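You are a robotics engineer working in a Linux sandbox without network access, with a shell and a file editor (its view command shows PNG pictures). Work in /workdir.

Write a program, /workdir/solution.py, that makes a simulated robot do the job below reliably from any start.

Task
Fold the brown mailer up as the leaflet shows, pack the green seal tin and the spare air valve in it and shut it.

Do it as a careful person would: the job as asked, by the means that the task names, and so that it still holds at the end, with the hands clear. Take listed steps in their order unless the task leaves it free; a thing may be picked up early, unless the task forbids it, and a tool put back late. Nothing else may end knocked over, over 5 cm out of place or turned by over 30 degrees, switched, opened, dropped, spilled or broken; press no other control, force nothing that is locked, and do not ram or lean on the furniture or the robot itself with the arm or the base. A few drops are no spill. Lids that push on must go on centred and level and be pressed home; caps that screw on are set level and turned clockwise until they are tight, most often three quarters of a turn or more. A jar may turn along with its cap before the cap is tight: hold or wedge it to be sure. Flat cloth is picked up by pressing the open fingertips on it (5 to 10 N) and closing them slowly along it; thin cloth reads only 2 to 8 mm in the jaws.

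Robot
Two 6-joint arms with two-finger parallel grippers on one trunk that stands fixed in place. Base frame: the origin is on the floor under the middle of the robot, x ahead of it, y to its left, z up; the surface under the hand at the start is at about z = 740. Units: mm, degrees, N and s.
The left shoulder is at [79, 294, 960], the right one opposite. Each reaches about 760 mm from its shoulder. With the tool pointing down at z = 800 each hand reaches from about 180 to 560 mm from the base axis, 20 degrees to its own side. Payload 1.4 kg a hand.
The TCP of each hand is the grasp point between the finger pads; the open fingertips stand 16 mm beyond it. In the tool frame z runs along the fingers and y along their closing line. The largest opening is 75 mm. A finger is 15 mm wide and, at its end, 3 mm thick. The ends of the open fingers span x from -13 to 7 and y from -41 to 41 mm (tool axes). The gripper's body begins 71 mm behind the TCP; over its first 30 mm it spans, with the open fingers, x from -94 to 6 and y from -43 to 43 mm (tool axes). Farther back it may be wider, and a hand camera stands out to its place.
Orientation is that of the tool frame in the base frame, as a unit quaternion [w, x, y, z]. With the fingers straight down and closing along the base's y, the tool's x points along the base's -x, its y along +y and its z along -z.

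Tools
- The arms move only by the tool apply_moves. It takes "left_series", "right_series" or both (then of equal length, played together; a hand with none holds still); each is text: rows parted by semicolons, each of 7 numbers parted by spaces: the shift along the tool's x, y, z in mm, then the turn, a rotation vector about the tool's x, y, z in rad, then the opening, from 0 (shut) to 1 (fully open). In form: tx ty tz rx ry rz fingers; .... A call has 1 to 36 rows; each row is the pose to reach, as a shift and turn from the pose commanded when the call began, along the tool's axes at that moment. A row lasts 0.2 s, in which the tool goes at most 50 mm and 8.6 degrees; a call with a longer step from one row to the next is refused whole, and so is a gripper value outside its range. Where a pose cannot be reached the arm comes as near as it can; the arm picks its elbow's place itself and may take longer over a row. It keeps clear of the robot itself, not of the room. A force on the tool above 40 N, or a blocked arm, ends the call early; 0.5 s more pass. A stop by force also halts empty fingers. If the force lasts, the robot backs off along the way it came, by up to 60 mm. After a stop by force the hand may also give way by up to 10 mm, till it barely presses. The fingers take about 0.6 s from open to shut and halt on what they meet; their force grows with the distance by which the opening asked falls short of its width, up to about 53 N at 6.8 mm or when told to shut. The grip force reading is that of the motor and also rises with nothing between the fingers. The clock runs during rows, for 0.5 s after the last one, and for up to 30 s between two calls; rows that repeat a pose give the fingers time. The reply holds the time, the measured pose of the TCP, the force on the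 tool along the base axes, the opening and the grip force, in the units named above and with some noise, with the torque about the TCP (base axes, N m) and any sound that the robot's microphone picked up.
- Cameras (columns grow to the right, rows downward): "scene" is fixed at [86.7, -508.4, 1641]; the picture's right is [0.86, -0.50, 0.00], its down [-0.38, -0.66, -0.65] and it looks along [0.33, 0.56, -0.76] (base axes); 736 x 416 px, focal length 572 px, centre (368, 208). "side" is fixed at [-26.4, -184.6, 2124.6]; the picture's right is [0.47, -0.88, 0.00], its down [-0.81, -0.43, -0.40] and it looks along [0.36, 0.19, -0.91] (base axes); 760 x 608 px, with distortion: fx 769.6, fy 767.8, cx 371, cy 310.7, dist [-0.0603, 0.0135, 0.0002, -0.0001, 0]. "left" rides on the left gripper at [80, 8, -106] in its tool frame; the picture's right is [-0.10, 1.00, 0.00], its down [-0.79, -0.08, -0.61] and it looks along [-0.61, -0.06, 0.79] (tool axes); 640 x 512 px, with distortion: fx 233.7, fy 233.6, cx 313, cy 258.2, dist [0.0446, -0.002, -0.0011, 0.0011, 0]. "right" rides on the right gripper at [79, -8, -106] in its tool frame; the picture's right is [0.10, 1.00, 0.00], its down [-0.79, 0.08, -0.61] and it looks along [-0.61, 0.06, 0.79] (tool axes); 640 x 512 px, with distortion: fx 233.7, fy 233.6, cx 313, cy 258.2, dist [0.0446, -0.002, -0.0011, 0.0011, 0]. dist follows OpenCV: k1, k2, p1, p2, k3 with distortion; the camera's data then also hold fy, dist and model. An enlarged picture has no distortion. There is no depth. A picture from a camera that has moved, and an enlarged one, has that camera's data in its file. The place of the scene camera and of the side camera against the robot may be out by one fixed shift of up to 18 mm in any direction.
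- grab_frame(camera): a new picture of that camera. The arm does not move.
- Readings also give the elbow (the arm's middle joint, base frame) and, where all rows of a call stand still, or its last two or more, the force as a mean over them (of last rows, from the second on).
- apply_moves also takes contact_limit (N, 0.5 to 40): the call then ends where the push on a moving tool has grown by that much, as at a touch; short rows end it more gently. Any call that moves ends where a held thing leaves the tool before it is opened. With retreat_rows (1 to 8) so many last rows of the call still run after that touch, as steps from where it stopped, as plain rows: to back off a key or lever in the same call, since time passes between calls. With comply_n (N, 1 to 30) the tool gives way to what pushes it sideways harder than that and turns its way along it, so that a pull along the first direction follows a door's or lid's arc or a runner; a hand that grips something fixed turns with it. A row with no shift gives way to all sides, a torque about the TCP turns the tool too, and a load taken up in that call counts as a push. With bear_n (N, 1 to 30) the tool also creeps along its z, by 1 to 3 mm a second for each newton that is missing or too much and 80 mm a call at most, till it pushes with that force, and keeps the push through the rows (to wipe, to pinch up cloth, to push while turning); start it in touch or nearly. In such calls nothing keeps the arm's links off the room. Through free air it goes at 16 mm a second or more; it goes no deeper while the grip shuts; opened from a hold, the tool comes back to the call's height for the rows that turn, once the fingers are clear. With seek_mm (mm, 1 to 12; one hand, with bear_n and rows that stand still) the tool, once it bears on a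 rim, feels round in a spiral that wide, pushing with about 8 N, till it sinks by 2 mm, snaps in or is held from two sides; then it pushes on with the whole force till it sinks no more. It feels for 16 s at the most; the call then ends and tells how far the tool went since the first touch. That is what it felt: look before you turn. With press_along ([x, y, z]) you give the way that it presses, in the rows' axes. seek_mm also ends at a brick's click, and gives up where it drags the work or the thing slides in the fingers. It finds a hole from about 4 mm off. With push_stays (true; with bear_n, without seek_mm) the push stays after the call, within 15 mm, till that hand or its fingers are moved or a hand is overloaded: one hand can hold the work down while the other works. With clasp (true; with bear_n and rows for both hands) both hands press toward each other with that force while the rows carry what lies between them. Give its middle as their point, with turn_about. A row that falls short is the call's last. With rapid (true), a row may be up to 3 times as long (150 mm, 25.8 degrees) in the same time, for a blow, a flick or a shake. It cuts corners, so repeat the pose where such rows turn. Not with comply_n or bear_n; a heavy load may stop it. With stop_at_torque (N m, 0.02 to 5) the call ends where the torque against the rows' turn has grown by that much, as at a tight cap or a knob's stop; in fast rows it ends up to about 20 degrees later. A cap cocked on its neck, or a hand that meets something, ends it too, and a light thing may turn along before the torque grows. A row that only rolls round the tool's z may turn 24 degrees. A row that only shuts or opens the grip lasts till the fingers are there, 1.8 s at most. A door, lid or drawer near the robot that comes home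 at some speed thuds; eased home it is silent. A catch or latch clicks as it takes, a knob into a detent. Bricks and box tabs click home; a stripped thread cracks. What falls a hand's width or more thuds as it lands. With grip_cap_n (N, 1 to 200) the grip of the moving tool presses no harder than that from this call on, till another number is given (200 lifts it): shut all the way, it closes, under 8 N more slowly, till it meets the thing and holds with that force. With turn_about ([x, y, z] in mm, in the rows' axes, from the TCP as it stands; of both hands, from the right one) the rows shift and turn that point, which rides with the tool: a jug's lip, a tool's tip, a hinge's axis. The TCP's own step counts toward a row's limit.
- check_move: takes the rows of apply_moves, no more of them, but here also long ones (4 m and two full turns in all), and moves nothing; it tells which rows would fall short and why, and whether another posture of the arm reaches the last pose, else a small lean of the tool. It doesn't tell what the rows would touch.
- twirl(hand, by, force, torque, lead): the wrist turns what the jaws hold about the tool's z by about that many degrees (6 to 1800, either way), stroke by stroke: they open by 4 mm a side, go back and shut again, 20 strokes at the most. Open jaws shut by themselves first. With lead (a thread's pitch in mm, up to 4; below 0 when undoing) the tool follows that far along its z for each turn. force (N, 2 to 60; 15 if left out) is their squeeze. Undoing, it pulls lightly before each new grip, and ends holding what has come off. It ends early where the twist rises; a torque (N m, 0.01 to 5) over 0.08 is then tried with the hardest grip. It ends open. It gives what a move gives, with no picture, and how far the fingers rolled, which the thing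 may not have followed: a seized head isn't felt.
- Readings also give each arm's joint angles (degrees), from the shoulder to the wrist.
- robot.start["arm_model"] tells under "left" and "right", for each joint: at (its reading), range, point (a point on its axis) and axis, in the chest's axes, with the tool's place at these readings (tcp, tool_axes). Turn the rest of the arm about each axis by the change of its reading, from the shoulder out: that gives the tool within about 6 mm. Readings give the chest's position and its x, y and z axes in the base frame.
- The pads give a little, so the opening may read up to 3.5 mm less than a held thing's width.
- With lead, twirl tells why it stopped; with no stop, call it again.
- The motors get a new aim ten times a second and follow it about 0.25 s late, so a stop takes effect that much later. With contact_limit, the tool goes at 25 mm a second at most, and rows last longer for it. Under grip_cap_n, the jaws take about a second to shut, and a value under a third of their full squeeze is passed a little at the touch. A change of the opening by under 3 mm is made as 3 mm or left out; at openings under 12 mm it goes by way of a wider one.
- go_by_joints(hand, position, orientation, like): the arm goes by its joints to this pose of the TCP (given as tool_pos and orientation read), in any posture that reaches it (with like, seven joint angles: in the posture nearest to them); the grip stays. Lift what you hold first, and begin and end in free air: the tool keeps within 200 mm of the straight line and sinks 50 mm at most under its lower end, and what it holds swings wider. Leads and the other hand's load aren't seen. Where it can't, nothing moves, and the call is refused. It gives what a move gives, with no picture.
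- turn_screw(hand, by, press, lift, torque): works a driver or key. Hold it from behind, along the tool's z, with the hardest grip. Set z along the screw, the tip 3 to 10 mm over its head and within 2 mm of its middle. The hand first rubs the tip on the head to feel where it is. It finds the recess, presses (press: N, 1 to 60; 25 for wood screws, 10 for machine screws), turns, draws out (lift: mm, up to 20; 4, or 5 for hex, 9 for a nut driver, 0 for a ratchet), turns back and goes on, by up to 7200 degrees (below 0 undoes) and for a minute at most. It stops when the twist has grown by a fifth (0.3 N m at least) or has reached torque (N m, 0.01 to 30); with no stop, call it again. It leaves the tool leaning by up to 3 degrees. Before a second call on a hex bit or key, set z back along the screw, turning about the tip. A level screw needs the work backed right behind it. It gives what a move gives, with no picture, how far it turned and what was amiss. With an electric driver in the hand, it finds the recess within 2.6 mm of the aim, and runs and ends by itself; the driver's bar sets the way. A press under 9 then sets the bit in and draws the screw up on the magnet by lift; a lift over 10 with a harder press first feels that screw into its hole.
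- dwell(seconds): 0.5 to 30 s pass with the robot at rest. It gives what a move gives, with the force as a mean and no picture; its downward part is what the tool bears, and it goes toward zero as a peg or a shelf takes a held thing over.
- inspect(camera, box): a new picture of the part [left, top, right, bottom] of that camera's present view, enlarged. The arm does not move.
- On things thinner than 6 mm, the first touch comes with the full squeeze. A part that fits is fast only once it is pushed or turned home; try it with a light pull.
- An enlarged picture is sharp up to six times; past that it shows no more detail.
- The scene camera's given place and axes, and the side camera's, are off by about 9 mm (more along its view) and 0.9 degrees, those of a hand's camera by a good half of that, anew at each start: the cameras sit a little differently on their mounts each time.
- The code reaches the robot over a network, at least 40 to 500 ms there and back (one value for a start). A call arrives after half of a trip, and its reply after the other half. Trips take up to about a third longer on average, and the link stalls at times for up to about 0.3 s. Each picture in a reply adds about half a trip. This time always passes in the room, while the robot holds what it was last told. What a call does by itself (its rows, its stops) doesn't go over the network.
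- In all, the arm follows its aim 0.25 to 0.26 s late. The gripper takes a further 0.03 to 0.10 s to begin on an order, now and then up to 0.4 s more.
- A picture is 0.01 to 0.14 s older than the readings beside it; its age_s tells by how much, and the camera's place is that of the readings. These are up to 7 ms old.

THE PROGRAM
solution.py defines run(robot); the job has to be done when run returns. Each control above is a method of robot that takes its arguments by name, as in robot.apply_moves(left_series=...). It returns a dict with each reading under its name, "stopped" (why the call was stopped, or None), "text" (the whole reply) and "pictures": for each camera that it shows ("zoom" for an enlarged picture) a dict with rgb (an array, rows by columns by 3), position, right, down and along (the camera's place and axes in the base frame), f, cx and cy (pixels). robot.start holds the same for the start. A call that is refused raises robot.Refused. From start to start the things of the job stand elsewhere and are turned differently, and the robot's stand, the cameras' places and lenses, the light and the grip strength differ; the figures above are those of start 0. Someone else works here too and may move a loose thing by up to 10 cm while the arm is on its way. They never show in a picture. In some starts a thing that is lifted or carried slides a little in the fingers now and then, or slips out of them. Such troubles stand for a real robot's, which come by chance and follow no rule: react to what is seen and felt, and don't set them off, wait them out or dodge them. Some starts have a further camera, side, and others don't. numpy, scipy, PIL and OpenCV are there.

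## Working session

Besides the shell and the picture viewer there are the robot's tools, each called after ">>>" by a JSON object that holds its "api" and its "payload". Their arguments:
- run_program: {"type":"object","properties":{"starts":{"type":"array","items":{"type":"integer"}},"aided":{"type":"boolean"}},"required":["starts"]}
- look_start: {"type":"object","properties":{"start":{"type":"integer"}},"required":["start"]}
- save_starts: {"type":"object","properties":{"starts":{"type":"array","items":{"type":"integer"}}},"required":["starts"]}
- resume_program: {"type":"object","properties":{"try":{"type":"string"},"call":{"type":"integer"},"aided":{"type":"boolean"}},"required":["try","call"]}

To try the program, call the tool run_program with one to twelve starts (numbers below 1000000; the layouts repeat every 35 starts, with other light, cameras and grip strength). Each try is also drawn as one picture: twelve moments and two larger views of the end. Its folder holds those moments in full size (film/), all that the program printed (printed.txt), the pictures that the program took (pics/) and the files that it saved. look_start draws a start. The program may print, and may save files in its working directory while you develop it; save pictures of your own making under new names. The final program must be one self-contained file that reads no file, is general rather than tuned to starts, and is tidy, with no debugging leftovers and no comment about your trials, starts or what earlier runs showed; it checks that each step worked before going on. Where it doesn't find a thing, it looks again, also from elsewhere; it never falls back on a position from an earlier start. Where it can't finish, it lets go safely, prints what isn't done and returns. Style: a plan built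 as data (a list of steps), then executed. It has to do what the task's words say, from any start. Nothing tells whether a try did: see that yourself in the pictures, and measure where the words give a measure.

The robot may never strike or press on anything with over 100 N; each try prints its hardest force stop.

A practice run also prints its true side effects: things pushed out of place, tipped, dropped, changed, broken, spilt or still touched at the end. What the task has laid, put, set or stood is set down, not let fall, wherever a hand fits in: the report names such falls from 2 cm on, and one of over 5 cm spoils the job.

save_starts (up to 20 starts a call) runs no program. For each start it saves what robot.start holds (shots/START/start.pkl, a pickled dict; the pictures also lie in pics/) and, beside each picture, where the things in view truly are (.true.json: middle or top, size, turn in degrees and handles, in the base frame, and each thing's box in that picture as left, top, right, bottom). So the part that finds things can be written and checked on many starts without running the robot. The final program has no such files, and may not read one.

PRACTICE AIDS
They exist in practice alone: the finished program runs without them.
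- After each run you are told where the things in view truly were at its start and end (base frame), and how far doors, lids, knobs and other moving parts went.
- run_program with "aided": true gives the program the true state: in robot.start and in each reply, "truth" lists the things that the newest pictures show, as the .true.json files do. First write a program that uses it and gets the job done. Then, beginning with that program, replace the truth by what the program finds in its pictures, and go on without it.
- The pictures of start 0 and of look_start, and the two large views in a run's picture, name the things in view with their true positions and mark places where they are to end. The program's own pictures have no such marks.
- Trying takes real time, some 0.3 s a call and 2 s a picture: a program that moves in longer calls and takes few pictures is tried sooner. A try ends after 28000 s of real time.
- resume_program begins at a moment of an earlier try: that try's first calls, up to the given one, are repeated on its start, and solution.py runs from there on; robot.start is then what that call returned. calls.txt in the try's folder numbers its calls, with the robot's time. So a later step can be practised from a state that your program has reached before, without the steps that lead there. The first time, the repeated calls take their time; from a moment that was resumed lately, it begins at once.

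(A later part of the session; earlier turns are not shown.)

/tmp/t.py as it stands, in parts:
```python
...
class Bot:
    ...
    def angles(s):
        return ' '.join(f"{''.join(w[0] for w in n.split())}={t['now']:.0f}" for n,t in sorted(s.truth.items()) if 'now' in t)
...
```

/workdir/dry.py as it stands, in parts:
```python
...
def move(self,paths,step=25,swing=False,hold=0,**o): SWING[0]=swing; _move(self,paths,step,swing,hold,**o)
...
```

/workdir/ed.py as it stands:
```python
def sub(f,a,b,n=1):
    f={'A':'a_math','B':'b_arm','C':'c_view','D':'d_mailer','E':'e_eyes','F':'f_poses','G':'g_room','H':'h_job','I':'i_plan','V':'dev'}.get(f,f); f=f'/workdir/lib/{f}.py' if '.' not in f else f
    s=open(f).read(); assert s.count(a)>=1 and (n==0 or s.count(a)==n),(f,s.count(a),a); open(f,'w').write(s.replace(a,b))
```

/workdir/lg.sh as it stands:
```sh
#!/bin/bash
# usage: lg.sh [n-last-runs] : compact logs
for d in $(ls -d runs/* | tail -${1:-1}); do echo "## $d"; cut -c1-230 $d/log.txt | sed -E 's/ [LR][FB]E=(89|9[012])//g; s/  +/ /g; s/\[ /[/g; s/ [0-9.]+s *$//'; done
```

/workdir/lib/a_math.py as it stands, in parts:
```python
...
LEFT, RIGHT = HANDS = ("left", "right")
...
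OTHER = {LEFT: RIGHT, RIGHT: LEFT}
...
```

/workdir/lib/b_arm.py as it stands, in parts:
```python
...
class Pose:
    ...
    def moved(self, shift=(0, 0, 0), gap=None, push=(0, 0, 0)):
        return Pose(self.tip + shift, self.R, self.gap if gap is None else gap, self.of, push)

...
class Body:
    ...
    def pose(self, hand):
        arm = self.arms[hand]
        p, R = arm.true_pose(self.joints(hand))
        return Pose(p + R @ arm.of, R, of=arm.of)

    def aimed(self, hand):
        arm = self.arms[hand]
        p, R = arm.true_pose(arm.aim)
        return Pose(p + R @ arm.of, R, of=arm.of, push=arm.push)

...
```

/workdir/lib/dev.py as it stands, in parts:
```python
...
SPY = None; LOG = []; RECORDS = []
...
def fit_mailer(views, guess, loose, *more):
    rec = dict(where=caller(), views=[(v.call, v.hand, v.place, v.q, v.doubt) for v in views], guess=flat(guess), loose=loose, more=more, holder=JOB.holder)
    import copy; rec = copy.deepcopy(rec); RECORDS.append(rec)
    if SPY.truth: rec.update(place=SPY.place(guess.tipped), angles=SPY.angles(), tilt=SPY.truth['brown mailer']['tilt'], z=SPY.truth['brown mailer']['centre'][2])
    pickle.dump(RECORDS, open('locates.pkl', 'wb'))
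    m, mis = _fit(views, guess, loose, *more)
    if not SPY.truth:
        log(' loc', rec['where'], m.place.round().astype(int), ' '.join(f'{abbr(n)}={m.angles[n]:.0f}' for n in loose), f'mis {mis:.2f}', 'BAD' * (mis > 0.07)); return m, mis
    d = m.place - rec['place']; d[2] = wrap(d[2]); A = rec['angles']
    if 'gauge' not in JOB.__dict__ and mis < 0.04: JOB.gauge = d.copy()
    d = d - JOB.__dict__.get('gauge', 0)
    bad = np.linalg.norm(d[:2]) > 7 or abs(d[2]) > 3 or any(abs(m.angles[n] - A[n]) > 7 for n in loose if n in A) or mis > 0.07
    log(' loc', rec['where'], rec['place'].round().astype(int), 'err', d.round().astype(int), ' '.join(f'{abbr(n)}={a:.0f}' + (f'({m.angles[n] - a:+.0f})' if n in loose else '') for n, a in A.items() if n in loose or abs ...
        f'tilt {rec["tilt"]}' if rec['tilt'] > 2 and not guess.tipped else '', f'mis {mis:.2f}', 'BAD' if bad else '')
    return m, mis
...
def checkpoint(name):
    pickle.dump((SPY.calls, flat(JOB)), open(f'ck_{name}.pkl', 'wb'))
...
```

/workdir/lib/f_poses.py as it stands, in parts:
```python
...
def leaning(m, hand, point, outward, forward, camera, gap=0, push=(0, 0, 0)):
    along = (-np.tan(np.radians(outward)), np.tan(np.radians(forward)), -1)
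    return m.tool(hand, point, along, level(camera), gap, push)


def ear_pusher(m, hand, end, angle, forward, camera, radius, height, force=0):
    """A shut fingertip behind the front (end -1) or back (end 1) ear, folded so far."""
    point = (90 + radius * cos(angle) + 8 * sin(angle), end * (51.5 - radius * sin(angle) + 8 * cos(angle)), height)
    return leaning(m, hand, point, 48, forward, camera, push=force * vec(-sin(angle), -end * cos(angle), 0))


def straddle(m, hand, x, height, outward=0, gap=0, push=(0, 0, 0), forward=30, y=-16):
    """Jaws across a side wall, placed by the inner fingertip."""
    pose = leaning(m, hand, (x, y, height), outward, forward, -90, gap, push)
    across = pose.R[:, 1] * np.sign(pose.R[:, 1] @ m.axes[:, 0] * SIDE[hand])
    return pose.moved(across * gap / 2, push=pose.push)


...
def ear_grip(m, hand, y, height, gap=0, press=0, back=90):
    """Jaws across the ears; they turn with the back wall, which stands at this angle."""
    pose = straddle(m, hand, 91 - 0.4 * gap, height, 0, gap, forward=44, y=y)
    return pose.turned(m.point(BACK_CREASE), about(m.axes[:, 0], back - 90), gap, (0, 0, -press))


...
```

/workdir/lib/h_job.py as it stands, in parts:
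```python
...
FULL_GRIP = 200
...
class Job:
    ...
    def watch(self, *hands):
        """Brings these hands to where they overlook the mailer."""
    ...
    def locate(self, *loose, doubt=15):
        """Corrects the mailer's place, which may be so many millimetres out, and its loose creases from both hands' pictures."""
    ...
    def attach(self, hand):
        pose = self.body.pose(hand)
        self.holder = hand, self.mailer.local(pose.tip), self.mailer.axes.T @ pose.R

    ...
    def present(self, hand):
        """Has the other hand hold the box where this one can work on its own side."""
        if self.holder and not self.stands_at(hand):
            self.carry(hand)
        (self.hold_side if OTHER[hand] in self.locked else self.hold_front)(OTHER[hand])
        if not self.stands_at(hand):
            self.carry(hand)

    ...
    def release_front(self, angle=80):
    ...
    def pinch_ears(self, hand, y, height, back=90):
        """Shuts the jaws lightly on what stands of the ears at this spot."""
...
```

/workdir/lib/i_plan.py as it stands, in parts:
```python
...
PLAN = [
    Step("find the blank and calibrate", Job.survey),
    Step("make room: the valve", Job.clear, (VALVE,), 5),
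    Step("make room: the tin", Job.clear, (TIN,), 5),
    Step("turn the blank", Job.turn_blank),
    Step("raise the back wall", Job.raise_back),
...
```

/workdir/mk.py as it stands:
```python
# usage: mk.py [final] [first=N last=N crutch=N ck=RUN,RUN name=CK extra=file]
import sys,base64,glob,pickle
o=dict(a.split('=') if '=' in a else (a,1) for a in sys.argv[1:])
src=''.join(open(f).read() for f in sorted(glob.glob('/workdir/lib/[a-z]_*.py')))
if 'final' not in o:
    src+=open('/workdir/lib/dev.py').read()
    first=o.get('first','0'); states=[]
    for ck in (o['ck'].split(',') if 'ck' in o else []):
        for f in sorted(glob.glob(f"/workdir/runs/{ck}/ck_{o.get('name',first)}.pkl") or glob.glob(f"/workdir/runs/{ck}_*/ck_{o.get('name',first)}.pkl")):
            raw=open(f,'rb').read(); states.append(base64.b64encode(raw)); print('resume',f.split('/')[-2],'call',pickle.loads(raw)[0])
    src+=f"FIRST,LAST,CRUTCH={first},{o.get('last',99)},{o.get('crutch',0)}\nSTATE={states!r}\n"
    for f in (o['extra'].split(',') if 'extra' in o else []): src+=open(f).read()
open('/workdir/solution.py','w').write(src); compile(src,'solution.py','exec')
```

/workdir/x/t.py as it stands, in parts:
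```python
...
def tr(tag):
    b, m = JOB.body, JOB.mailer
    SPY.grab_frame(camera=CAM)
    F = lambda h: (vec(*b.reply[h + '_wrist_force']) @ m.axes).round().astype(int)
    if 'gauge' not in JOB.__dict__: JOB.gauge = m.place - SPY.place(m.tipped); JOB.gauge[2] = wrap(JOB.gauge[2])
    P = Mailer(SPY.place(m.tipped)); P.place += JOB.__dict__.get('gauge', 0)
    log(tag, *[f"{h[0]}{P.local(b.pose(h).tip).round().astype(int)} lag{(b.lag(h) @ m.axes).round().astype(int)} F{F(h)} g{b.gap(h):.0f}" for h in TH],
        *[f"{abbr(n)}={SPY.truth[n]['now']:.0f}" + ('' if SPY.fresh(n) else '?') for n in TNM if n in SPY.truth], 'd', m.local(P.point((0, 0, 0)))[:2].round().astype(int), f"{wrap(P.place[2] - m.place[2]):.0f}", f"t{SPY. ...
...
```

>>> {"api": "resume_program", "payload": {"try": "102_start6", "call": 215, "aided": true}}

```text
start 6: the program ran to its end; ended at 491 s after 81 calls; force stops 0; side effects: none; picture: runs/107_start6/film.png
truly, at the start (base frame, mm): brown mailer middle [385.0, 5.0, 741.0], turned -42.0 degrees; green seal tin middle [461.0, 377.0, 748.0], turned -12.0 degrees; brown mailer inside top [387.0, 8.0, 743.0], turned -42.0 degrees; spare air valve middle [457.0, -215.0, 749.0], turned 40.0 degrees; brown mailer left back ear middle [355.0, 140.0, 741.0], turned to 0.0 degrees (shut 90.0, open 0.0); brown mailer left lid wing middle [416.0, 195.0, 741.0], turned to 0.0 degrees (shut 90.0, open 0.0); brown mailer left outer wall middle [293.0, 88.0, 741.0], turned to -0.0 degrees (shut 90.0, open 0.0); brown mailer left wall top middle [268.0, 111.0, 741.0], turned to -0.0 degrees (shut 90.0, open 0.0); brown mailer left inner wall middle [243.0, 133.0, 741.0], turned to -0.0 degrees (shut 90.0, open 0.0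); brown mailer back wall middle [440.0, 66.0, 741.0], turned to -0.0 degrees (shut 90.0, open 0.0); brown mailer lid middle [494.0, 125.0, 741.0], turned to -0.0 degrees (shut 90.0, open 0.0); brown mailer left front ear middle [247.0, 20.0, 741.0], turned to -0.0 degrees (shut 90.0, open 0.0); brown mailer tuck flap middle [545.0, 182.0, 741.0], turned to -0.0 degrees (shut 90.0, open 0.0); brown mailer front wall middle [330.0, -56.0, 741.0], turned to 0.0 degrees (shut 90.0, open 0.0); brown mailer right lid wing middle [571.0, 56.0, 741.0], turned to 0.0 degrees (shut 90.0, open 0.0); brown mailer right back ear middle [522.0, -11.0, 741.0], turned to 0.0 degrees (shut 90.0, open 0.0)
truly, at the end (base frame, mm): brown mailer middle [422.0, -5.0, 741.0], turned -93.0 degrees; green seal tin middle [461.0, 377.0, 748.0], turned -12.0 degrees; brown mailer inside top [426.0, -5.0, 743.0], turned -93.0 degrees; spare air valve middle [396.0, -418.0, 749.0], turned 2.0 degrees; brown mailer left front ear middle [393.0, 87.0, 773.0], turned to 88.6 degrees (shut 90.0, open 0.0); brown mailer left back ear middle [464.0, 87.0, 775.0], turned to 80.4 degrees (shut 90.0, open 0.0); brown mailer right front ear middle [385.0, -93.0, 773.0], turned to 90.3 degrees (shut 90.0, open 0.0); brown mailer left outer wall middle [428.0, 119.0, 742.0], turned to 0.7 degrees (shut 90.0, open 0.0); brown mailer front wall middle [367.0, -2.0, 771.0], turned to 82.1 degrees (shut 90.0, open 0.0); brown mailer left wall top middle [429.0, 153.0, 742.0], turned to 0.0 degrees (shut 90.0, open 0.0); brown mailer left lid wing middle [507.0, 96.0, 849.0], turned to 1.3 degrees (shut 90.0, open 0.0); brown mailer right back ear middle [455.0, -100.0, 775.0], turned to 80.9 degrees (shut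 90.0, open 0.0); brown mailer right lid wing middle [498.0, -113.0, 849.0], turned to 0.0 degrees (shut 90.0, open 0.0); brown mailer left inner wall middle [431.0, 186.0, 743.0], turned to 0.0 degrees (shut 90.0, open 0.0); brown mailer right inner wall middle [414.0, -180.0, 774.0], turned to -0.1 degrees (shut 90.0, open 0.0); brown mailer right outer wall middle [416.0, -129.0, 743.0], turned to 3.0 degrees (shut 90.0, open 0.0)
truly, parts that move: brown mailer left back ear turns from 90 (shut) to 0 (open) degrees: 0 at the start, 0 to 92.3 on the way, 80.4 at the end; brown mailer left lid wing turns from 90 (shut) to 0 (open) degrees: 0 at the start, 0 to 1.3 on the way, 1.3 at the end; brown mailer left outer wall turns from 90 (shut) to 0 (open) degrees: -0 at the start, -0 to 3.1 on the way, 0.7 at the end; brown mailer left wall top turns from 90 (shut) to 0 (open) degrees: -0 at the start, -0 to -0 on the way, 0 at the end; brown mailer left inner wall turns from 90 (shut) to 0 (open) degrees: -0 at the start, -0 to -0 on the way, 0 at the end; brown mailer back wall turns from 90 (shut) to 0 (open) degrees: -0 at the start, -0 to 91.2 on the way, 74.8 at the end; brown mailer lid turns from 90 (shut) to 0 (open) degrees: -0 at the start, -0.4 to -0 on the way, -0.4 at the end; brown mailer left front ear turns from 90 (shut) to 0 (open) degrees: -0 at the start, -0 to 92.8 on the way, 88.6 at the end
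lock the right side: the side wall's tab has not clicked
NOT DONE 10 lock the right side
```

```bash
cd /workdir; ./lg.sh | head -50
```

```text
## runs/107_start6
 215 389 == 8 hold both walls upright
 217 393 1513 l[-39 -54 32] lag[2 1 -3] F[1 2 10] g2 r[96 53 96] lag[1 -2 -4] F[4 -7 0] g44 back=63 front=86 RFE=76 RBE=81 LFE=82 LBE=80 d [0 0] 0 
 219 395 1514 l[-39 -54 32] lag[2 1 -3] F[1 -1 9] g2 r[98 30 35] lag[3 -5 -5] F[0 0 2] g44 back=63 front=86 RFE=76 RBE=81 LFE=82 LBE=80 d [0 0] 0 
 221 396 1515 l[-39 -54 32] lag[2 1 -3] F[0 0 9] g2 r[93 35 37] lag[0 -1 -4] F[5 -6 0] g16 back=63 front=86 RFE=76 RBE=81 LFE=82 LBE=80 d [0 0] 0 
 226 401 1517 l[-39 -54 32] lag[2 1 -3] F[0 0 8] g2 r[91 38 43] lag[0 3 3] F[-3 6 3] g2 back=63 front=86 RFE=76 LFE=82 LBE=80 d [0 0] 0 
 228 402 1526 l[-39 -54 32] lag[2 1 -3] F[1 0 8] g2 r[91 38 43] lag[0 3 3] F[-3 5 2] g2 back=63 front=86 RFE=76 LFE=82 LBE=80 d [0 0] 0 
 230 404 1527 l[-39 -54 32] lag[2 1 -3] F[1 0 8] g2 r[93 18 30] lag[2 1 5] F[2 -3 14] g3 back=91 front=86 RFE=76 LFE=82 LBE=80 d [0 0] 0 
 232 405 1528 l[-39 -54 32] lag[2 1 -3] F[1 1 8] g2 r[94 19 30] lag[2 1 4] F[2 -4 18] g3 back=91 front=86 RFE=76 LFE=82 LBE=80 d [0 0] 0 
 237 411 1532 l[-166 -104 152] lag[-1 1 2] F[1 4 2] g75 r[94 20 30] lag[3 2 4] F[2 -4 17] g3 back=91 front=82 RFE=75 RBE=88 LFE=82 LBE=80 d [0 0] -0 
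 239 411 loc square_walls:1533 [421 -1 -93] err [-1 -2 0] LFE=82 back=91(-1) RFE=75 RBE=88 mis 0.08 BAD
 239 411 loc square_walls:1533 [421 -1 -93] err [-1 -2 0] LFE=82 back=91(-1) RFE=75 RBE=88 mis 0.08 BAD
 241 417 1513 l[-91 -1 90] lag[3 1 0] F[-3 -4 2] g44 r[94 20 30] lag[3 3 4] F[2 -4 17] g3 back=91 front=82 RFE=75 RBE=88 LFE=82 LBE=80 d [-2 1] 0 
 243 419 1514 l[-93 7 23] lag[1 -1 -2] F[-1 -4 3] g44 r[94 20 30] lag[3 3 4] F[3 -3 15] g3 back=91 front=83 RFE=75 RBE=88 LFE=82 LBE=80 d [-2 1] 0 
 245 420 1515 l[-87 12 27] lag[4 5 2] F[-3 -4 2] g16 r[94 20 30] lag[3 3 4] F[2 -3 16] g3 back=91 front=83 RFE=75 RBE=88 LFE=85 LBE=86 d [-2 1] 0 
 251 427 1517 l[-92 8 26] lag[-3 0 1] F[-1 1 1] g3 r[94 20 30] lag[3 3 4] F[2 -3 15] g3 back=91 front=83 RFE=75 RBE=88 d [-2 1] 0 
 253 429 1535 l[-91 8 20] lag[-2 3 3] F[-1 -4 14] g3 r[94 19 29] lag[3 3 4] F[2 -3 14] g3 back=91 front=84 RFE=72 RBE=87 d [-2 4] -1 
 255 431 1536 l[-91 8 20] lag[-2 3 3] F[-1 -5 14] g2 r[94 19 29] lag[3 3 4] F[2 -2 13] g3 back=91 front=84 RFE=72 RBE=87 d [-2 4] -1 
 259 437 1540 l[-91 7 20] lag[-2 3 3] F[-2 -6 13] g2 r[180 -79 153] lag[-1 2 3] F[-2 4 0] g75 back=91 front=84 RFE=76 RBE=81 LFE=93 d [-2 3] -2 
 261 437 loc square_walls:1541 [424 -1 -95] err [-1 1 0] front=84(+13) back=91(-1) RFE=76 RBE=81 mis 0.06 BAD
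 261 437 == 9 roll the right side in
 273 456 loc roll_side:1561 [425 0 -93] err [-2 1 0] front=83 RFE=81 RBE=81 RI=-0 RO=3 RT=51 mis 0.11 BAD
 273 456 loc roll_side:1561 [425 0 -93] err [-2 1 0] front=83 RFE=81 RBE=81 RI=-0 RO=3 RT=51 mis 0.11 BAD
 276 462 == 10 lock the right side
 290 483 PRINT lock the right side: the side wall's tab has not clicked
 296 491 PRINT NOT DONE 10 lock the right side
```

```bash
cd /workdir && cat > x/e.py <<'E'
TH=(RIGHT,); TNM=('front','right front ear'); CAM='scene'
def exp(self, hand):
    m = self.mailer
    def front(angle, radius=37, height=36, force=0):
        return ear_pusher(m, hand, -1, angle, np.interp(angle, (0, 90), (12, 0)), 0, radius, height, force)
    def tr2(t): SPY.grab_frame(camera='left'); tr(t)
    self.locate(); self.move({hand: front(45, 70, 90)}, step=35, swing=True); self.move({hand: [front(45,60,45),front(45)]}); tr2('start')
    for top, force, wait in ((160, 2, 0), (160, 2, 4), (160, 2, 20), (175, 4, 4), (175, 4, 20)):
        self.move({hand: [front(a, force=force) for a in np.linspace(60, top, 6)]}, step=12); tr2(f'in {top} {force}')
        if wait: self.body.wait(wait); tr2(f' wait {wait}')
        self.move({hand: [front(130), front(100), front(50)]}, step=20); tr2(' out')
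    self.body.wait(30); tr2('30s')
PLAN[8].action = exp
E
python3 mk.py first=8 last=9 ck=102 extra=x/t.py,x/e.py >/dev/null
```

```text
(no output)
```

>>> {"api": "resume_program", "payload": {"try": "102_start6", "call": 215, "aided": true}}

```text
start 6: the program ran to its end; ended at 502 s after 51 calls; force stops 0; side effects: parcel front is still touched; picture: runs/108_start6/film.png
truly, at the start (base frame, mm): brown mailer middle [385.0, 5.0, 741.0], turned -42.0 degrees; green seal tin middle [461.0, 377.0, 748.0], turned -12.0 degrees; brown mailer inside top [387.0, 8.0, 743.0], turned -42.0 degrees; spare air valve middle [457.0, -215.0, 749.0], turned 40.0 degrees; brown mailer left back ear middle [355.0, 140.0, 741.0], turned to 0.0 degrees (shut 90.0, open 0.0); brown mailer left lid wing middle [416.0, 195.0, 741.0], turned to 0.0 degrees (shut 90.0, open 0.0); brown mailer left outer wall middle [293.0, 88.0, 741.0], turned to -0.0 degrees (shut 90.0, open 0.0); brown mailer left wall top middle [268.0, 111.0, 741.0], turned to -0.0 degrees (shut 90.0, open 0.0); brown mailer left inner wall middle [243.0, 133.0, 741.0], turned to -0.0 degrees (shut 90.0, open 0.0); brown mailer back wall middle [440.0, 66.0, 741.0], turned to -0.0 degrees (shut 90.0, open 0.0); brown mailer lid middle [494.0, 125.0, 741.0], turned to -0.0 degrees (shut 90.0, open 0.0); brown mailer left front ear middle [247.0, 20.0, 741.0], turned to -0.0 degrees (shut 90.0, open 0.0); brown mailer tuck flap middle [545.0, 182.0, 741.0], turned to -0.0 degrees (shut 90.0, open 0.0); brown mailer front wall middle [330.0, -56.0, 741.0], turned to 0.0 degrees (shut 90.0, open 0.0); brown mailer right lid wing middle [571.0, 56.0, 741.0], turned to 0.0 degrees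 (shut 90.0, open 0.0); brown mailer right back ear middle [522.0, -11.0, 741.0], turned to 0.0 degrees (shut 90.0, open 0.0)
truly, at the end (base frame, mm): brown mailer middle [419.0, -2.0, 741.0], turned -94.0 degrees; green seal tin middle [461.0, 377.0, 748.0], turned -12.0 degrees; brown mailer inside top [423.0, -2.0, 743.0], turned -94.0 degrees; spare air valve middle [396.0, -418.0, 749.0], turned 2.0 degrees; brown mailer right front ear middle [381.0, -85.0, 772.0], turned to 99.7 degrees (shut 90.0, open 0.0); brown mailer front wall middle [365.0, 2.0, 772.0], turned to 86.0 degrees (shut 90.0, open 0.0); brown mailer right outer wall middle [409.0, -125.0, 742.0], turned to 0.6 degrees (shut 90.0, open 0.0); brown mailer left front ear middle [394.0, 93.0, 772.0], turned to 82.5 degrees (shut 90.0, open 0.0); brown mailer right wall top middle [407.0, -159.0, 742.0], turned to -0.1 degrees (shut 90.0, open 0.0); brown mailer right inner wall middle [404.0, -192.0, 742.0], turned to -0.1 degrees (shut 90.0, open 0.0); brown mailer right back ear middle [457.0, -98.0, 778.0], turned to 80.8 degrees (shut 90.0, open 0.0); brown mailer left outer wall middle [428.0, 122.0, 742.0], turned to 0.6 degrees (shut 90.0, open 0.0); brown mailer left back ear middle [470.0, 88.0, 778.0], turned to 80.2 degrees (shut 90.0, open 0.0); brown mailer back wall middle [484.0, -7.0, 769.0], turned to 62.8 degrees (shut 90.0, open 0.0); brown mailer left wall top middle [430.0, 156.0, 742.0], turned to 0.0 degrees (shut 90.0, open 0.0); brown mailer right lid wing middle [513.0, -113.0, 840.0], turned to 0.0 degrees (shut 90.0, open 0.0)
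truly, parts that move: brown mailer left back ear turns from 90 (shut) to 0 (open) degrees: 0 at the start, 0 to 80.2 on the way, 80.2 at the end; brown mailer left lid wing turns from 90 (shut) to 0 (open) degrees: 0 at the start, 0 to 1.3 on the way, 1.3 at the end; brown mailer left outer wall turns from 90 (shut) to 0 (open) degrees: -0 at the start, -0 to 0.7 on the way, 0.6 at the end; brown mailer left wall top turns from 90 (shut) to 0 (open) degrees: -0 at the start, -0 to -0 on the way, 0 at the end; brown mailer left inner wall turns from 90 (shut) to 0 (open) degrees: -0 at the start, -0 to -0 on the way, -0 at the end; brown mailer back wall turns from 90 (shut) to 0 (open) degrees: -0 at the start, -0 to 62.8 on the way, 62.8 at the end; brown mailer lid turns from 90 (shut) to 0 (open) degrees: -0 at the start, -0.4 to -0 on the way, -0.4 at the end; brown mailer left front ear turns from 90 (shut) to 0 (open) degrees: -0 at the start, -0 to 82.5 on the way, 82.5 at the end
DONE 502s
```

```bash
cd /workdir; ./lg.sh | head -50
```

```text
## runs/108_start6
 215 389 == 8 hold both walls upright
 217 389 loc exp:1915 [421 -1 -93] err [0 0 0] LFE=82 LBE=80 RFE=76 RBE=81 mis 0.02 
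 221 393 start r[123 -40 33] lag[1 -9 -3] F[0 3 -1] g0 front=86 RFE=76 d [0 0] 0 
 224 396 in 160 2 r[60 -41 30] lag[2 -10 -6] F[-1 6 -4] g0 front=86 RFE=164 d [0 0] 0 
 227 398 out r[122 -36 30] lag[2 -8 -6] F[0 5 -2] g0 front=86 RFE=96 d [0 0] 0 
 230 402 in 160 2 r[60 -42 30] lag[2 -11 -6] F[-1 6 -4] g0 front=86 RFE=166 d [0 0] 0 
 233 406 wait 4 r[59 -42 31] lag[1 -10 -5] F[0 5 -4] g0 front=86 RFE=166 d [0 0] 0 
 236 408 out r[120 -36 31] lag[1 -8 -5] F[-1 4 -4] g0 front=86 RFE=99 d [0 0] 0 
 239 412 in 160 2 r[60 -42 30] lag[2 -10 -6] F[0 6 -4] g0 front=86 RFE=165 d [0 0] 0 
 242 433 wait 20 r[59 -42 31] lag[1 -10 -5] F[-1 4 -2] g0 front=86 RFE=165 d [0 0] 0 
 245 434 out r[121 -36 30] lag[1 -8 -6] F[-3 4 -3] g0 front=86 RFE=99 d [0 0] 0 
 248 438 in 175 4 r[60 -43 29] lag[6 -5 -7] F[3 9 -2] g0 front=86 RFE=166 d [1 -2] -1 
 251 443 wait 4 r[60 -43 29] lag[6 -5 -7] F[2 7 -3] g0 front=86 RFE=166 d [1 -2] -1 
 254 445 out r[120 -32 32] lag[0 -8 -4] F[-2 5 -4] g0 front=86 RFE=100 d [1 -2] -1 
 257 448 in 175 4 r[59 -43 30] lag[6 -6 -6] F[3 9 -1] g0 front=86 RFE=166 d [1 -2] -1 
 260 469 wait 20 r[59 -43 30] lag[6 -7 -6] F[3 5 -1] g0 front=86 RFE=166 d [1 -3] -1 
 263 471 out r[120 -31 31] lag[1 -7 -5] F[-2 4 -2] g0 front=86 RFE=100 d [1 -2] -1 
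 266 502 30s r[120 -28 32] lag[0 -4 -4] F[0 1 0] g0 front=86 RFE=100 d [1 -2] -1 
 266 502 PRINT DONE
```

```bash
cd /workdir && cat > /tmp/e.py <<'E'
from ed import sub
sub('F','straddle(m, hand, 91 - 0.4 * gap, height','straddle(m, hand, 90 - gap / 2, height')
sub('H','''[front(angle, force=2) for angle in range(0, 161, 20)]}, step=12)
        self.body.wait(4)
''','''[front(angle, force=2) for angle in range(0, 141, 20)] + [front(168, force=4.5)]}, step=12, hold=5)
''')
sub('H','''[back(angle, force=2.5) for angle in range(22, 163, 20)]}, step=12)
        self.body.wait(3)
''','''[back(angle, force=2.5) for angle in range(22, 163, 20)] + [back(180, force=4.5)]}, step=12, hold=5)
''')
sub('H','''"front ear"] = 87''','''"front ear"] = 95''') if 0 else None
sub('H',''' front ear"] = 87''',''' front ear"] = 95''')
sub('H',''' back ear": 87, "back": 66}''',''' back ear": 92, "back": 62}''')
E
PYTHONPATH=. python3 /tmp/e.py; cat > x/e.py <<'E'
T=('fold_ears',); SPLIT=False; TH=HANDS; TNM=('back','front','right front ear','right back ear','left front ear','left back ear'); CAM='scene'
_tr=tr
def tr(t):
    if t[0]!='1' or 'hold=5' in SRC[int(t[:4])-1]+SRC[int(t[:4])] or 'front(130)' in SRC[int(t[:4])-1] or 'back(130' in SRC[int(t[:4])-1]: _tr(t)
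SRC=open(__file__).read().split('\n')
def exp(self, hand):
    m, other = self.mailer, OTHER[hand]
    self.present(hand)
    back = m.angles["back"]
    self.pinch_ears(hand, 19, 28, back)
    self.move({hand: ear_grip(m, hand, 19, 28, back=back)}, hold=2, grip_cap_n=FULL_GRIP)
    self.move({hand: [ear_grip(m, hand, 19, 28, back=angle, press=3) for angle in np.linspace(back, 94, 4)[1:]]}, step=5)
    m.angles["back"] = 90
    self.release_front(82)
    self.attach(hand)
    self.watch(other)
    self.locate("back"); checkpoint('sq'); tr('held')
    for cap, press in ((10, 16), (6, 16), (4, 16), (3, 12)):
        self.pinch_ears(other, 8, 27); self.move({other: self.body.aimed(other)}, hold=3, grip_cap_n=cap); tr(f'pinched {cap}')
        for f in (.5, 1):
            self.move({other: ear_grip(m, other, 8+3*f, 27-7*f, press=press*f)}, step=2); tr(f' press {press*f}')
        self.move({other: self.body.pose(other).moved(gap=30)}, hold=3, grip_cap_n=200); tr(' open')
PLAN[8].action = exp
E
python3 mk.py first=6 last=9 ck=102 extra=x/t.py,x/e.py
```

```text
resume 102_start0 call 156
resume 102_start3 call 285
resume 102_start5 call 190
resume 102_start6 call 174
```

>>> {"api": "resume_program", "payload": {"try": "102_start6", "call": 174, "aided": true}}

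```text
start 6: the program ran to its end; ended at 460 s after 117 calls; force stops 0; side effects: parcel right back ear is still touched; parcel right front ear is still touched; picture: runs/109_start6/film.png
truly, at the start (base frame, mm): brown mailer middle [385.0, 5.0, 741.0], turned -42.0 degrees; green seal tin middle [461.0, 377.0, 748.0], turned -12.0 degrees; brown mailer inside top [387.0, 8.0, 743.0], turned -42.0 degrees; spare air valve middle [457.0, -215.0, 749.0], turned 40.0 degrees; brown mailer left back ear middle [355.0, 140.0, 741.0], turned to 0.0 degrees (shut 90.0, open 0.0); brown mailer left lid wing middle [416.0, 195.0, 741.0], turned to 0.0 degrees (shut 90.0, open 0.0); brown mailer left outer wall middle [293.0, 88.0, 741.0], turned to -0.0 degrees (shut 90.0, open 0.0); brown mailer left wall top middle [268.0, 111.0, 741.0], turned to -0.0 degrees (shut 90.0, open 0.0); brown mailer left inner wall middle [243.0, 133.0, 741.0], turned to -0.0 degrees (shut 90.0, open 0.0); brown mailer back wall middle [440.0, 66.0, 741.0], turned to -0.0 degrees (shut 90.0, open 0.0); brown mailer lid middle [494.0, 125.0, 741.0], turned to -0.0 degrees (shut 90.0, open 0.0); brown mailer left front ear middle [247.0, 20.0, 741.0], turned to -0.0 degrees (shut 90.0, open 0.0); brown mailer tuck flap middle [545.0, 182.0, 741.0], turned to -0.0 degrees (shut 90.0, open 0.0); brown mailer front wall middle [330.0, -56.0, 741.0], turned to 0.0 degrees (shut 90.0, open 0.0); brown mailer right lid wing middle [571.0, 56.0, 741.0], turned to 0.0 degrees (shut 90.0, open 0.0); brown mailer right back ear middle [522.0, -11.0, 741.0], turned to 0.0 degrees (shut 90.0, open 0.0)
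truly, at the end (base frame, mm): brown mailer middle [415.0, 4.0, 741.0], turned -92.0 degrees; green seal tin middle [461.0, 377.0, 748.0], turned -12.0 degrees; brown mailer inside top [419.0, 4.0, 743.0], turned -92.0 degrees; spare air valve middle [396.0, -418.0, 749.0], turned 2.0 degrees; brown mailer right back ear middle [440.0, -87.0, 769.0], turned to 89.3 degrees (shut 90.0, open 0.0); brown mailer left front ear middle [385.0, 95.0, 773.0], turned to 89.2 degrees (shut 90.0, open 0.0); brown mailer left back ear middle [446.0, 95.0, 769.0], turned to 84.8 degrees (shut 90.0, open 0.0); brown mailer left outer wall middle [419.0, 128.0, 742.0], turned to 0.0 degrees (shut 90.0, open 0.0); brown mailer right front ear middle [378.0, -94.0, 773.0], turned to 66.8 degrees (shut 90.0, open 0.0); brown mailer right outer wall middle [412.0, -120.0, 742.0], turned to 0.5 degrees (shut 90.0, open 0.0); brown mailer left wall top middle [420.0, 162.0, 742.0], turned to 0.0 degrees (shut 90.0, open 0.0); brown mailer right wall top middle [411.0, -154.0, 742.0], turned to -0.1 degrees (shut 90.0, open 0.0); brown mailer right lid wing middle [459.0, -102.0, 852.0], turned to 0.0 degrees (shut 90.0, open 0.0); brown mailer back wall middle [465.0, 3.0, 772.0], turned to 92.7 degrees (shut 90.0, open 0.0); brown mailer front wall middle [360.0, 6.0, 771.0], turned to 82.8 degrees (shut 90.0, open 0.0); brown mailer left inner wall middle [421.0, 195.0, 742.0], turned to -0.0 degrees (shut 90.0, open 0.0)
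truly, parts that move: brown mailer left back ear turns from 90 (shut) to 0 (open) degrees: 0 at the start, -0.2 to 157.8 on the way, 84.8 at the end; brown mailer left lid wing turns from 90 (shut) to 0 (open) degrees: 0 at the start, 0 to 1.3 on the way, 1.3 at the end; brown mailer left outer wall turns from 90 (shut) to 0 (open) degrees: -0 at the start, -1.2 to 1.4 on the way, 0 at the end; brown mailer left wall top turns from 90 (shut) to 0 (open) degrees: -0 at the start, -0 to -0 on the way, 0 at the end; brown mailer left inner wall turns from 90 (shut) to 0 (open) degrees: -0 at the start, -0 to -0 on the way, -0 at the end; brown mailer back wall turns from 90 (shut) to 0 (open) degrees: -0 at the start, -0 to 136 on the way, 92.7 at the end; brown mailer lid turns from 90 (shut) to 0 (open) degrees: -0 at the start, -0.5 to 0.9 on the way, -0.5 at the end; brown mailer left front ear turns from 90 (shut) to 0 (open) degrees: -0 at the start, -5.4 to 163.9 on the way, 89.2 at the end
DONE 459s
```

```bash
cd /workdir; ./lg.sh | sed -E 's/ lag\[[^]]*\]//g' | head -50
```

```text
## runs/109_start6
 174 294 == 6 fold the left ears in
 176 297 1493 l[-123 -77 87] F[-1 -3 3] g0 r[43 -50 29] F[0 -3 22] g2 back=56 front=90 RFE=-1 RBE=0 LFE=-1 LBE=0 d [0 0] 0 
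 178 303 1494 l[-59 -39 33] F[-6 1 1] g0 r[43 -50 29] F[1 -3 24] g2 back=57 front=90 RFE=-1 RBE=0 LFE=164 LBE=0 d [0 0] 0 
 180 306 1495 l[-135 4 73] F[1 0 -4] g0 r[43 -50 29] F[1 -2 23] g2 back=57 front=90 RFE=-1 RBE=0 LBE=0 d [0 0] 0 
 185 323 1501 l[-61 53 34] F[-3 -8 2] g0 r[42 -51 30] F[2 -1 22] g2 back=53 front=91 RFE=-1 RBE=0? LBE=158 d [1 1] -0 
 187 325 1503 l[-150 9 59] F[3 4 -3] g0 r[42 -50 30] F[3 -1 23] g2 back=56 front=91 RFE=-1 RBE=0 LFE=78 LBE=85 d [1 0] -0 
 190 328 loc fold_ears:1506 [412 -124 -90] err [0 1 0] back=56(-1) LFE=78 LBE=85 mis 0.01 
 190 328 == 7 fold the right ears in
 194 332 loc carry:1110 [418 1 -91] err [1 1 0] LFE=78 LBE=84 mis 0.03 
 200 339 loc hold_front:1137 [419 1 -92] err [2 2 0] LFE=78 LBE=84 mis 0.03 
 210 349 loc hold_front:1147 [419 1 -91] err [1 3 0] LFE=78 LBE=84 mis 0.01 
 212 351 1493 l[-44 -54 32] F[-1 -4 5] g2 r[121 -81 84] F[0 0 3] g0 back=57 front=86 RFE=-1 RBE=0 LFE=78 LBE=84 d [3 -1] 0 
 214 358 1494 l[-42 -53 32] F[0 -1 7] g2 r[57 -42 30] F[2 8 -2] g0 back=58 front=87 RFE=168 RBE=0 LFE=78 LBE=84 d [3 -4] -2 
 216 360 1495 l[-42 -53 32] F[0 -1 6] g2 r[132 10 69] F[-1 0 -4] g0 back=58 front=87 RBE=0 LFE=78 LBE=84 d [3 -4] -2 
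 221 378 1501 l[-44 -53 32] F[0 1 7] g2 r[59 52 27] F[2 -6 3] g0 back=57 front=87 RBE=161 LFE=78 LBE=84 d [3 0] 0 
 223 380 1503 l[-43 -53 32] F[0 0 8] g2 r[146 9 55] F[-1 4 -4] g0 back=58 front=87 RFE=72 RBE=86 LFE=78 LBE=84 d [3 -1] -1 
 226 382 loc fold_ears:1506 [414 1 -93] err [2 3 0] RFE=72 back=58(-1) RBE=86 LFE=78 LBE=84 mis 0.01 
 226 382 == 8 hold both walls upright
 241 403 loc exp:1923 [413 5 -91] err [0 1 0] RFE=68 back=93(-0) LFE=78 mis 0.05 
 242 403 held l[-169 -95 153] F[0 3 2] g75 r[89 19 28] F[1 0 7] g2 back=93 front=85 RFE=68 LFE=78 LBE=84? d [1 0] 0 
 249 415 pinched 10 l[-94 7 27] F[1 0 2] g3 r[90 18 29] F[1 0 7] g2 back=93 front=84 RFE=68 d [1 1] 0 
 251 416 press 8.0 l[-94 7 22] F[-4 -6 15] g3 r[89 18 28] F[2 -1 7] g2 back=93 front=86 RFE=68 d [2 1] 0 
 253 417 press 16 l[-95 7 14] F[0 -3 16] g3 r[89 18 28] F[1 -1 5] g2 back=93 front=86 RFE=67 d [2 1] 0 
 255 419 open l[-96 6 12] F[2 1 -1] g29 r[89 18 28] F[2 -1 7] g2 back=93 front=84 RFE=67 d [2 1] 0 
 261 428 pinched 6 l[-92 7 28] F[-1 -2 1] g2 r[89 18 28] F[2 -1 6] g2 back=93 front=84 RFE=67 LBE=93 d [2 1] 0 
 263 430 press 8.0 l[-92 6 24] F[-2 -8 18] g2 r[89 19 28] F[1 0 6] g2 back=93 front=85 RFE=67 LFE=93 LBE=93 d [2 2] -1 
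 265 431 press 16 l[-93 6 18] F[-2 -6 21] g3 r[90 18 28] F[2 -1 6] g2 back=93 front=90 RFE=67 LFE=93 LBE=93 d [2 3] -1 
 267 433 open l[-96 5 17] F[-1 1 -4] g30 r[89 18 28] F[1 -1 4] g2 back=93 front=90 RFE=67 d [2 3] -1 
 273 442 pinched 4 l[-92 3 26] F[1 0 3] g3 r[89 18 28] F[2 0 5] g2 back=93 front=79 RFE=67 LFE=93 LBE=93 d [2 3] -1 
 275 443 press 8.0 l[-92 4 20] F[-3 -3 11] g3 r[89 18 28] F[2 1 2] g2 back=93 front=85 RFE=67 d [2 3] -1 
 277 444 press 16 l[-94 3 13] F[0 -1 18] g3 r[89 19 28] F[1 0 4] g2 back=93 front=89 RFE=67 d [2 2] -1 
 279 446 open l[-95 2 12] F[-2 0 1] g30 r[89 19 28] F[2 -2 6] g2 back=93 front=82 RFE=67 LBE=85 d [2 2] -1 
 285 454 pinched 3 l[-94 5 27] F[1 1 1] g3 r[89 19 28] F[1 -1 5] g2 back=93 front=82 RFE=67 d [2 2] -1 
 287 456 press 6.0 l[-93 5 21] F[1 0 7] g3 r[89 18 28] F[2 -1 5] g2 back=93 front=84 RFE=67 d [2 3] -1 
 289 457 press 12 l[-92 3 12] F[1 1 11] g3 r[89 19 28] F[1 0 4] g2 back=93 front=87 RFE=67 d [2 2] -1 
 291 459 open l[-92 3 12] F[-3 -4 4] g30 r[89 19 28] F[1 -1 6] g2 back=93 front=83 RFE=67 LBE=85 d [2 2] -1 
 291 459 PRINT DONE
```

```bash
cd /workdir && cat > x/e.py <<'E'
T=('fold_ears',); SPLIT=True; TH=(RIGHT,); TNM=('right front ear','right back ear'); CAM='left'
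E
python3 mk.py first=7 last=8 ck=109 extra=x/t.py,x/e.py
```

```text
resume 109_start6 call 190
```

>>> {"api": "resume_program", "payload": {"try": "109_start6", "call": 190, "aided": true}}

```text
start 6: the program ran to its end; ended at 411 s after 102 calls; force stops 0; side effects: parcel front is still touched; picture: runs/110_start6/film.png
truly, at the start (base frame, mm): brown mailer middle [385.0, 5.0, 741.0], turned -42.0 degrees; green seal tin middle [461.0, 377.0, 748.0], turned -12.0 degrees; brown mailer inside top [387.0, 8.0, 743.0], turned -42.0 degrees; spare air valve middle [457.0, -215.0, 749.0], turned 40.0 degrees; brown mailer left back ear middle [355.0, 140.0, 741.0], turned to 0.0 degrees (shut 90.0, open 0.0); brown mailer left lid wing middle [416.0, 195.0, 741.0], turned to 0.0 degrees (shut 90.0, open 0.0); brown mailer left outer wall middle [293.0, 88.0, 741.0], turned to -0.0 degrees (shut 90.0, open 0.0); brown mailer left wall top middle [268.0, 111.0, 741.0], turned to -0.0 degrees (shut 90.0, open 0.0); brown mailer left inner wall middle [243.0, 133.0, 741.0], turned to -0.0 degrees (shut 90.0, open 0.0); brown mailer back wall middle [440.0, 66.0, 741.0], turned to -0.0 degrees (shut 90.0, open 0.0); brown mailer lid middle [494.0, 125.0, 741.0], turned to -0.0 degrees (shut 90.0, open 0.0); brown mailer left front ear middle [247.0, 20.0, 741.0], turned to -0.0 degrees (shut 90.0, open 0.0); brown mailer tuck flap middle [545.0, 182.0, 741.0], turned to -0.0 degrees (shut 90.0, open 0.0); brown mailer front wall middle [330.0, -56.0, 741.0], turned to 0.0 degrees (shut 90.0, open 0.0); brown mailer right lid wing middle [571.0, 56.0, 741.0], turned to 0.0 degrees (shut 90.0, open 0.0); brown mailer right back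 ear middle [522.0, -11.0, 741.0], turned to 0.0 degrees (shut 90.0, open 0.0)
truly, at the end (base frame, mm): brown mailer middle [414.0, 2.0, 741.0], turned -92.0 degrees; green seal tin middle [461.0, 377.0, 748.0], turned -12.0 degrees; brown mailer inside top [418.0, 2.0, 743.0], turned -92.0 degrees; spare air valve middle [396.0, -418.0, 749.0], turned 2.0 degrees; brown mailer front wall middle [361.0, 4.0, 772.0], turned to 87.3 degrees (shut 90.0, open 0.0); brown mailer left front ear middle [387.0, 98.0, 772.0], turned to 77.9 degrees (shut 90.0, open 0.0); brown mailer left outer wall middle [419.0, 126.0, 742.0], turned to 0.6 degrees (shut 90.0, open 0.0); brown mailer left back ear middle [466.0, 92.0, 778.0], turned to 84.5 degrees (shut 90.0, open 0.0); brown mailer left wall top middle [420.0, 160.0, 742.0], turned to 0.0 degrees (shut 90.0, open 0.0); brown mailer back wall middle [482.0, 0.0, 767.0], turned to 57.7 degrees (shut 90.0, open 0.0); brown mailer right front ear middle [380.0, -92.0, 772.0], turned to 76.1 degrees (shut 90.0, open 0.0); brown mailer left inner wall middle [422.0, 193.0, 743.0], turned to -0.0 degrees (shut 90.0, open 0.0); brown mailer right back ear middle [459.0, -91.0, 778.0], turned to 86.3 degrees (shut 90.0, open 0.0); brown mailer lid middle [525.0, -2.0, 835.0], turned to -0.5 degrees (shut 90.0, open 0.0); brown mailer left lid wing middle [529.0, 102.0, 835.0], turned to 1.3 degrees (shut 90.0, open 0.0); brown mailer right inner wall middle [407.0, -188.0, 742.0], turned to -0.1 degrees (shut 90.0, open 0.0)
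truly, parts that move: brown mailer left back ear turns from 90 (shut) to 0 (open) degrees: 0 at the start, 0 to 157.8 on the way, 84.5 at the end; brown mailer left lid wing turns from 90 (shut) to 0 (open) degrees: 0 at the start, 0 to 1.3 on the way, 1.3 at the end; brown mailer left outer wall turns from 90 (shut) to 0 (open) degrees: -0 at the start, -0 to 1.3 on the way, 0.6 at the end; brown mailer left wall top turns from 90 (shut) to 0 (open) degrees: -0 at the start, -0 to -0 on the way, 0 at the end; brown mailer left inner wall turns from 90 (shut) to 0 (open) degrees: -0 at the start, -0 to -0 on the way, -0 at the end; brown mailer back wall turns from 90 (shut) to 0 (open) degrees: -0 at the start, -0 to 86.7 on the way, 57.7 at the end; brown mailer lid turns from 90 (shut) to 0 (open) degrees: -0 at the start, -0.5 to -0 on the way, -0.5 at the end; brown mailer left front ear turns from 90 (shut) to 0 (open) degrees: -0 at the start, -1.1 to 163.9 on the way, 77.9 at the end
DONE 410s
```

```bash
cd /workdir; ./lg.sh | sed -E 's/ lag\[[^]]*\]//g; s/ F\[[^]]*\]//; s/ d \[.*//; s/^ *[0-9]+ [0-9]+ //; s/ g0//' | tr '\n' '|'
```

```text
## runs/110_start6|== 7 fold the right ears in|loc carry:1110 [418 1 -91] err [1 2 0] LFE=78 LBE=84 mis 0.03 |loc hold_front:1137 [419 2 -92] err [2 2 0] LFE=78 LBE=84 mis 0.02 |loc hold_front:1147 [419 1 -91] err [1 3 0] LFE=78 LBE=84 mis 0.01 |1493 r[122 -81 83] RFE=-1 RBE=0|1494.0 r[121 -81 29] RFE=-1 RBE=0|1494.1 r[125 -54 35] RFE=3 RBE=0|1494.2 r[124 -45 35] RFE=16 RBE=0|1494.3 r[121 -33 34] RFE=37 RBE=0|1494.4 r[113 -23 34] RFE=57 RBE=0|1494.5 r[102 -17 34] RFE=76 RBE=0|1494.6 r[89 -17 34] RFE=96 RBE=0|1494.7 r[76 -18 33] RFE=116 RBE=0|1494.8 r[66 -29 31] RFE=141 RBE=0|1494.9 r[58 -42 29] RFE=167 RBE=0|1495.0 r[71 -16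 33] RFE=124 RBE=0|1495.1 r[90 -12 32] RFE=96 RBE=0|1495.2 r[112 -23 31] RBE=0|1495.3 r[134 6 69] RBE=0|1498.0 r[182 18 21] RBE=0|1498.1 r[167 91 21] RBE=0|1498.2 r[110 88 20] RBE=1|1499.0 r[110 53 17] RBE=18|1499.1 r[111 45 20] RBE=35|1499.2 r[111 35 23] RBE=51|1499.3 r[107 27 26] RBE=66|1499.4 r[100 25 29] RBE=76|1499.5 r[91 25 31]|1501.0 r[160 15 38] RBE=45|1501.1 r[148 44 20] RBE=45|1501.2 r[119 42 19] RBE=57|1501.3 r[114 34 24] RBE=64|1501.4 r[107 29 26] RBE=71|1501.5 r[97 26 28] RBE=83|1501.6 r[87 21 27] RBE=99|1501.7 r[77 23 26] RBE=113|1501.8 r[68 33 29] RBE=129|1501.9 r[62 41 27] RBE=144|1501.10 r[60 54 28] RBE=161|1503.0 r[75 18 21] RBE=99|1503.1 r[91 14 23] RFE=83 RBE=86|1503.2 r[107 14 21] RFE=76 RBE=86|1503.3 r[148 10 56] RFE=76 RBE=86|1505 r[170 -83 152] g75 RFE=76 RBE=86|loc fold_ears:1506 [414 2 -92] err [1 3 0] RFE=76 back=58(-1) RBE=86 LFE=78 LBE=84 mis 0.01 |PRINT DONE|
```

```bash
cd /workdir && cat > /tmp/e.py <<'E'
from ed import sub
sub('H','''[front(168, force=4.5)]}, step=12, hold=5)
''','''[front(168, force=4)]}, step=12)
        self.body.wait(5)
''')
sub('H','''[back(180, force=4.5)]}, step=12, hold=5)
''','''[back(180, force=4.5)]}, step=12)
        self.body.wait(7)
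''')
sub('H','''[back(130, 37), back(100, 37), back(75, 37), leaning(m, hand, (150, 10, 60), 48, 25, 10)]''','''[back(135, 26), back(100, 24), leaning(m, hand, (150, 20, 70), 48, 21, 10)]''')
sub('H','''        self.move({hand: ear_grip(m, hand, 19, 28, back=94, press=7)}, step=5)
''','')
sub('H','''        self.pinch_ears(other, 8, 25)
        self.move({other: [ear_grip(m, other, 9, 21, press=3), ear_grip(m, other, 10, 17, press=7)]}, step=2)
        self.move({other: ear_grip(m, other, 10, 17, press=7)}, hold=3, grip_cap_n=FULL_GRIP)
''','''        self.pinch_ears(other, 4, 28)
        self.move({other: [ear_grip(m, other, 7, 24, press=8), ear_grip(m, other, 10, 21, press=16)]}, step=2)
        self.move({other: self.body.aimed(other)}, hold=3, grip_cap_n=FULL_GRIP)
        self.move({other: self.body.pose(other).moved(push=(0, 0, -8))}, step=5)
''')
sub('H','hold=6, grip_cap_n=10)','hold=6, grip_cap_n=6)')
sub('H','''self.locate("back", "front", doubt=4)''','''self.locate("back")''')
E
PYTHONPATH=. python3 /tmp/e.py; sed -i 's/ if n in loose or abs(a - m.angles\[n\]) > 3 + 7/ if n in loose or n in ("front",) and a > 5 or abs(a - m.angles[n]) > 3 + 7/' lib/dev.py; python3 mk.py
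```

```text
(no output)
```

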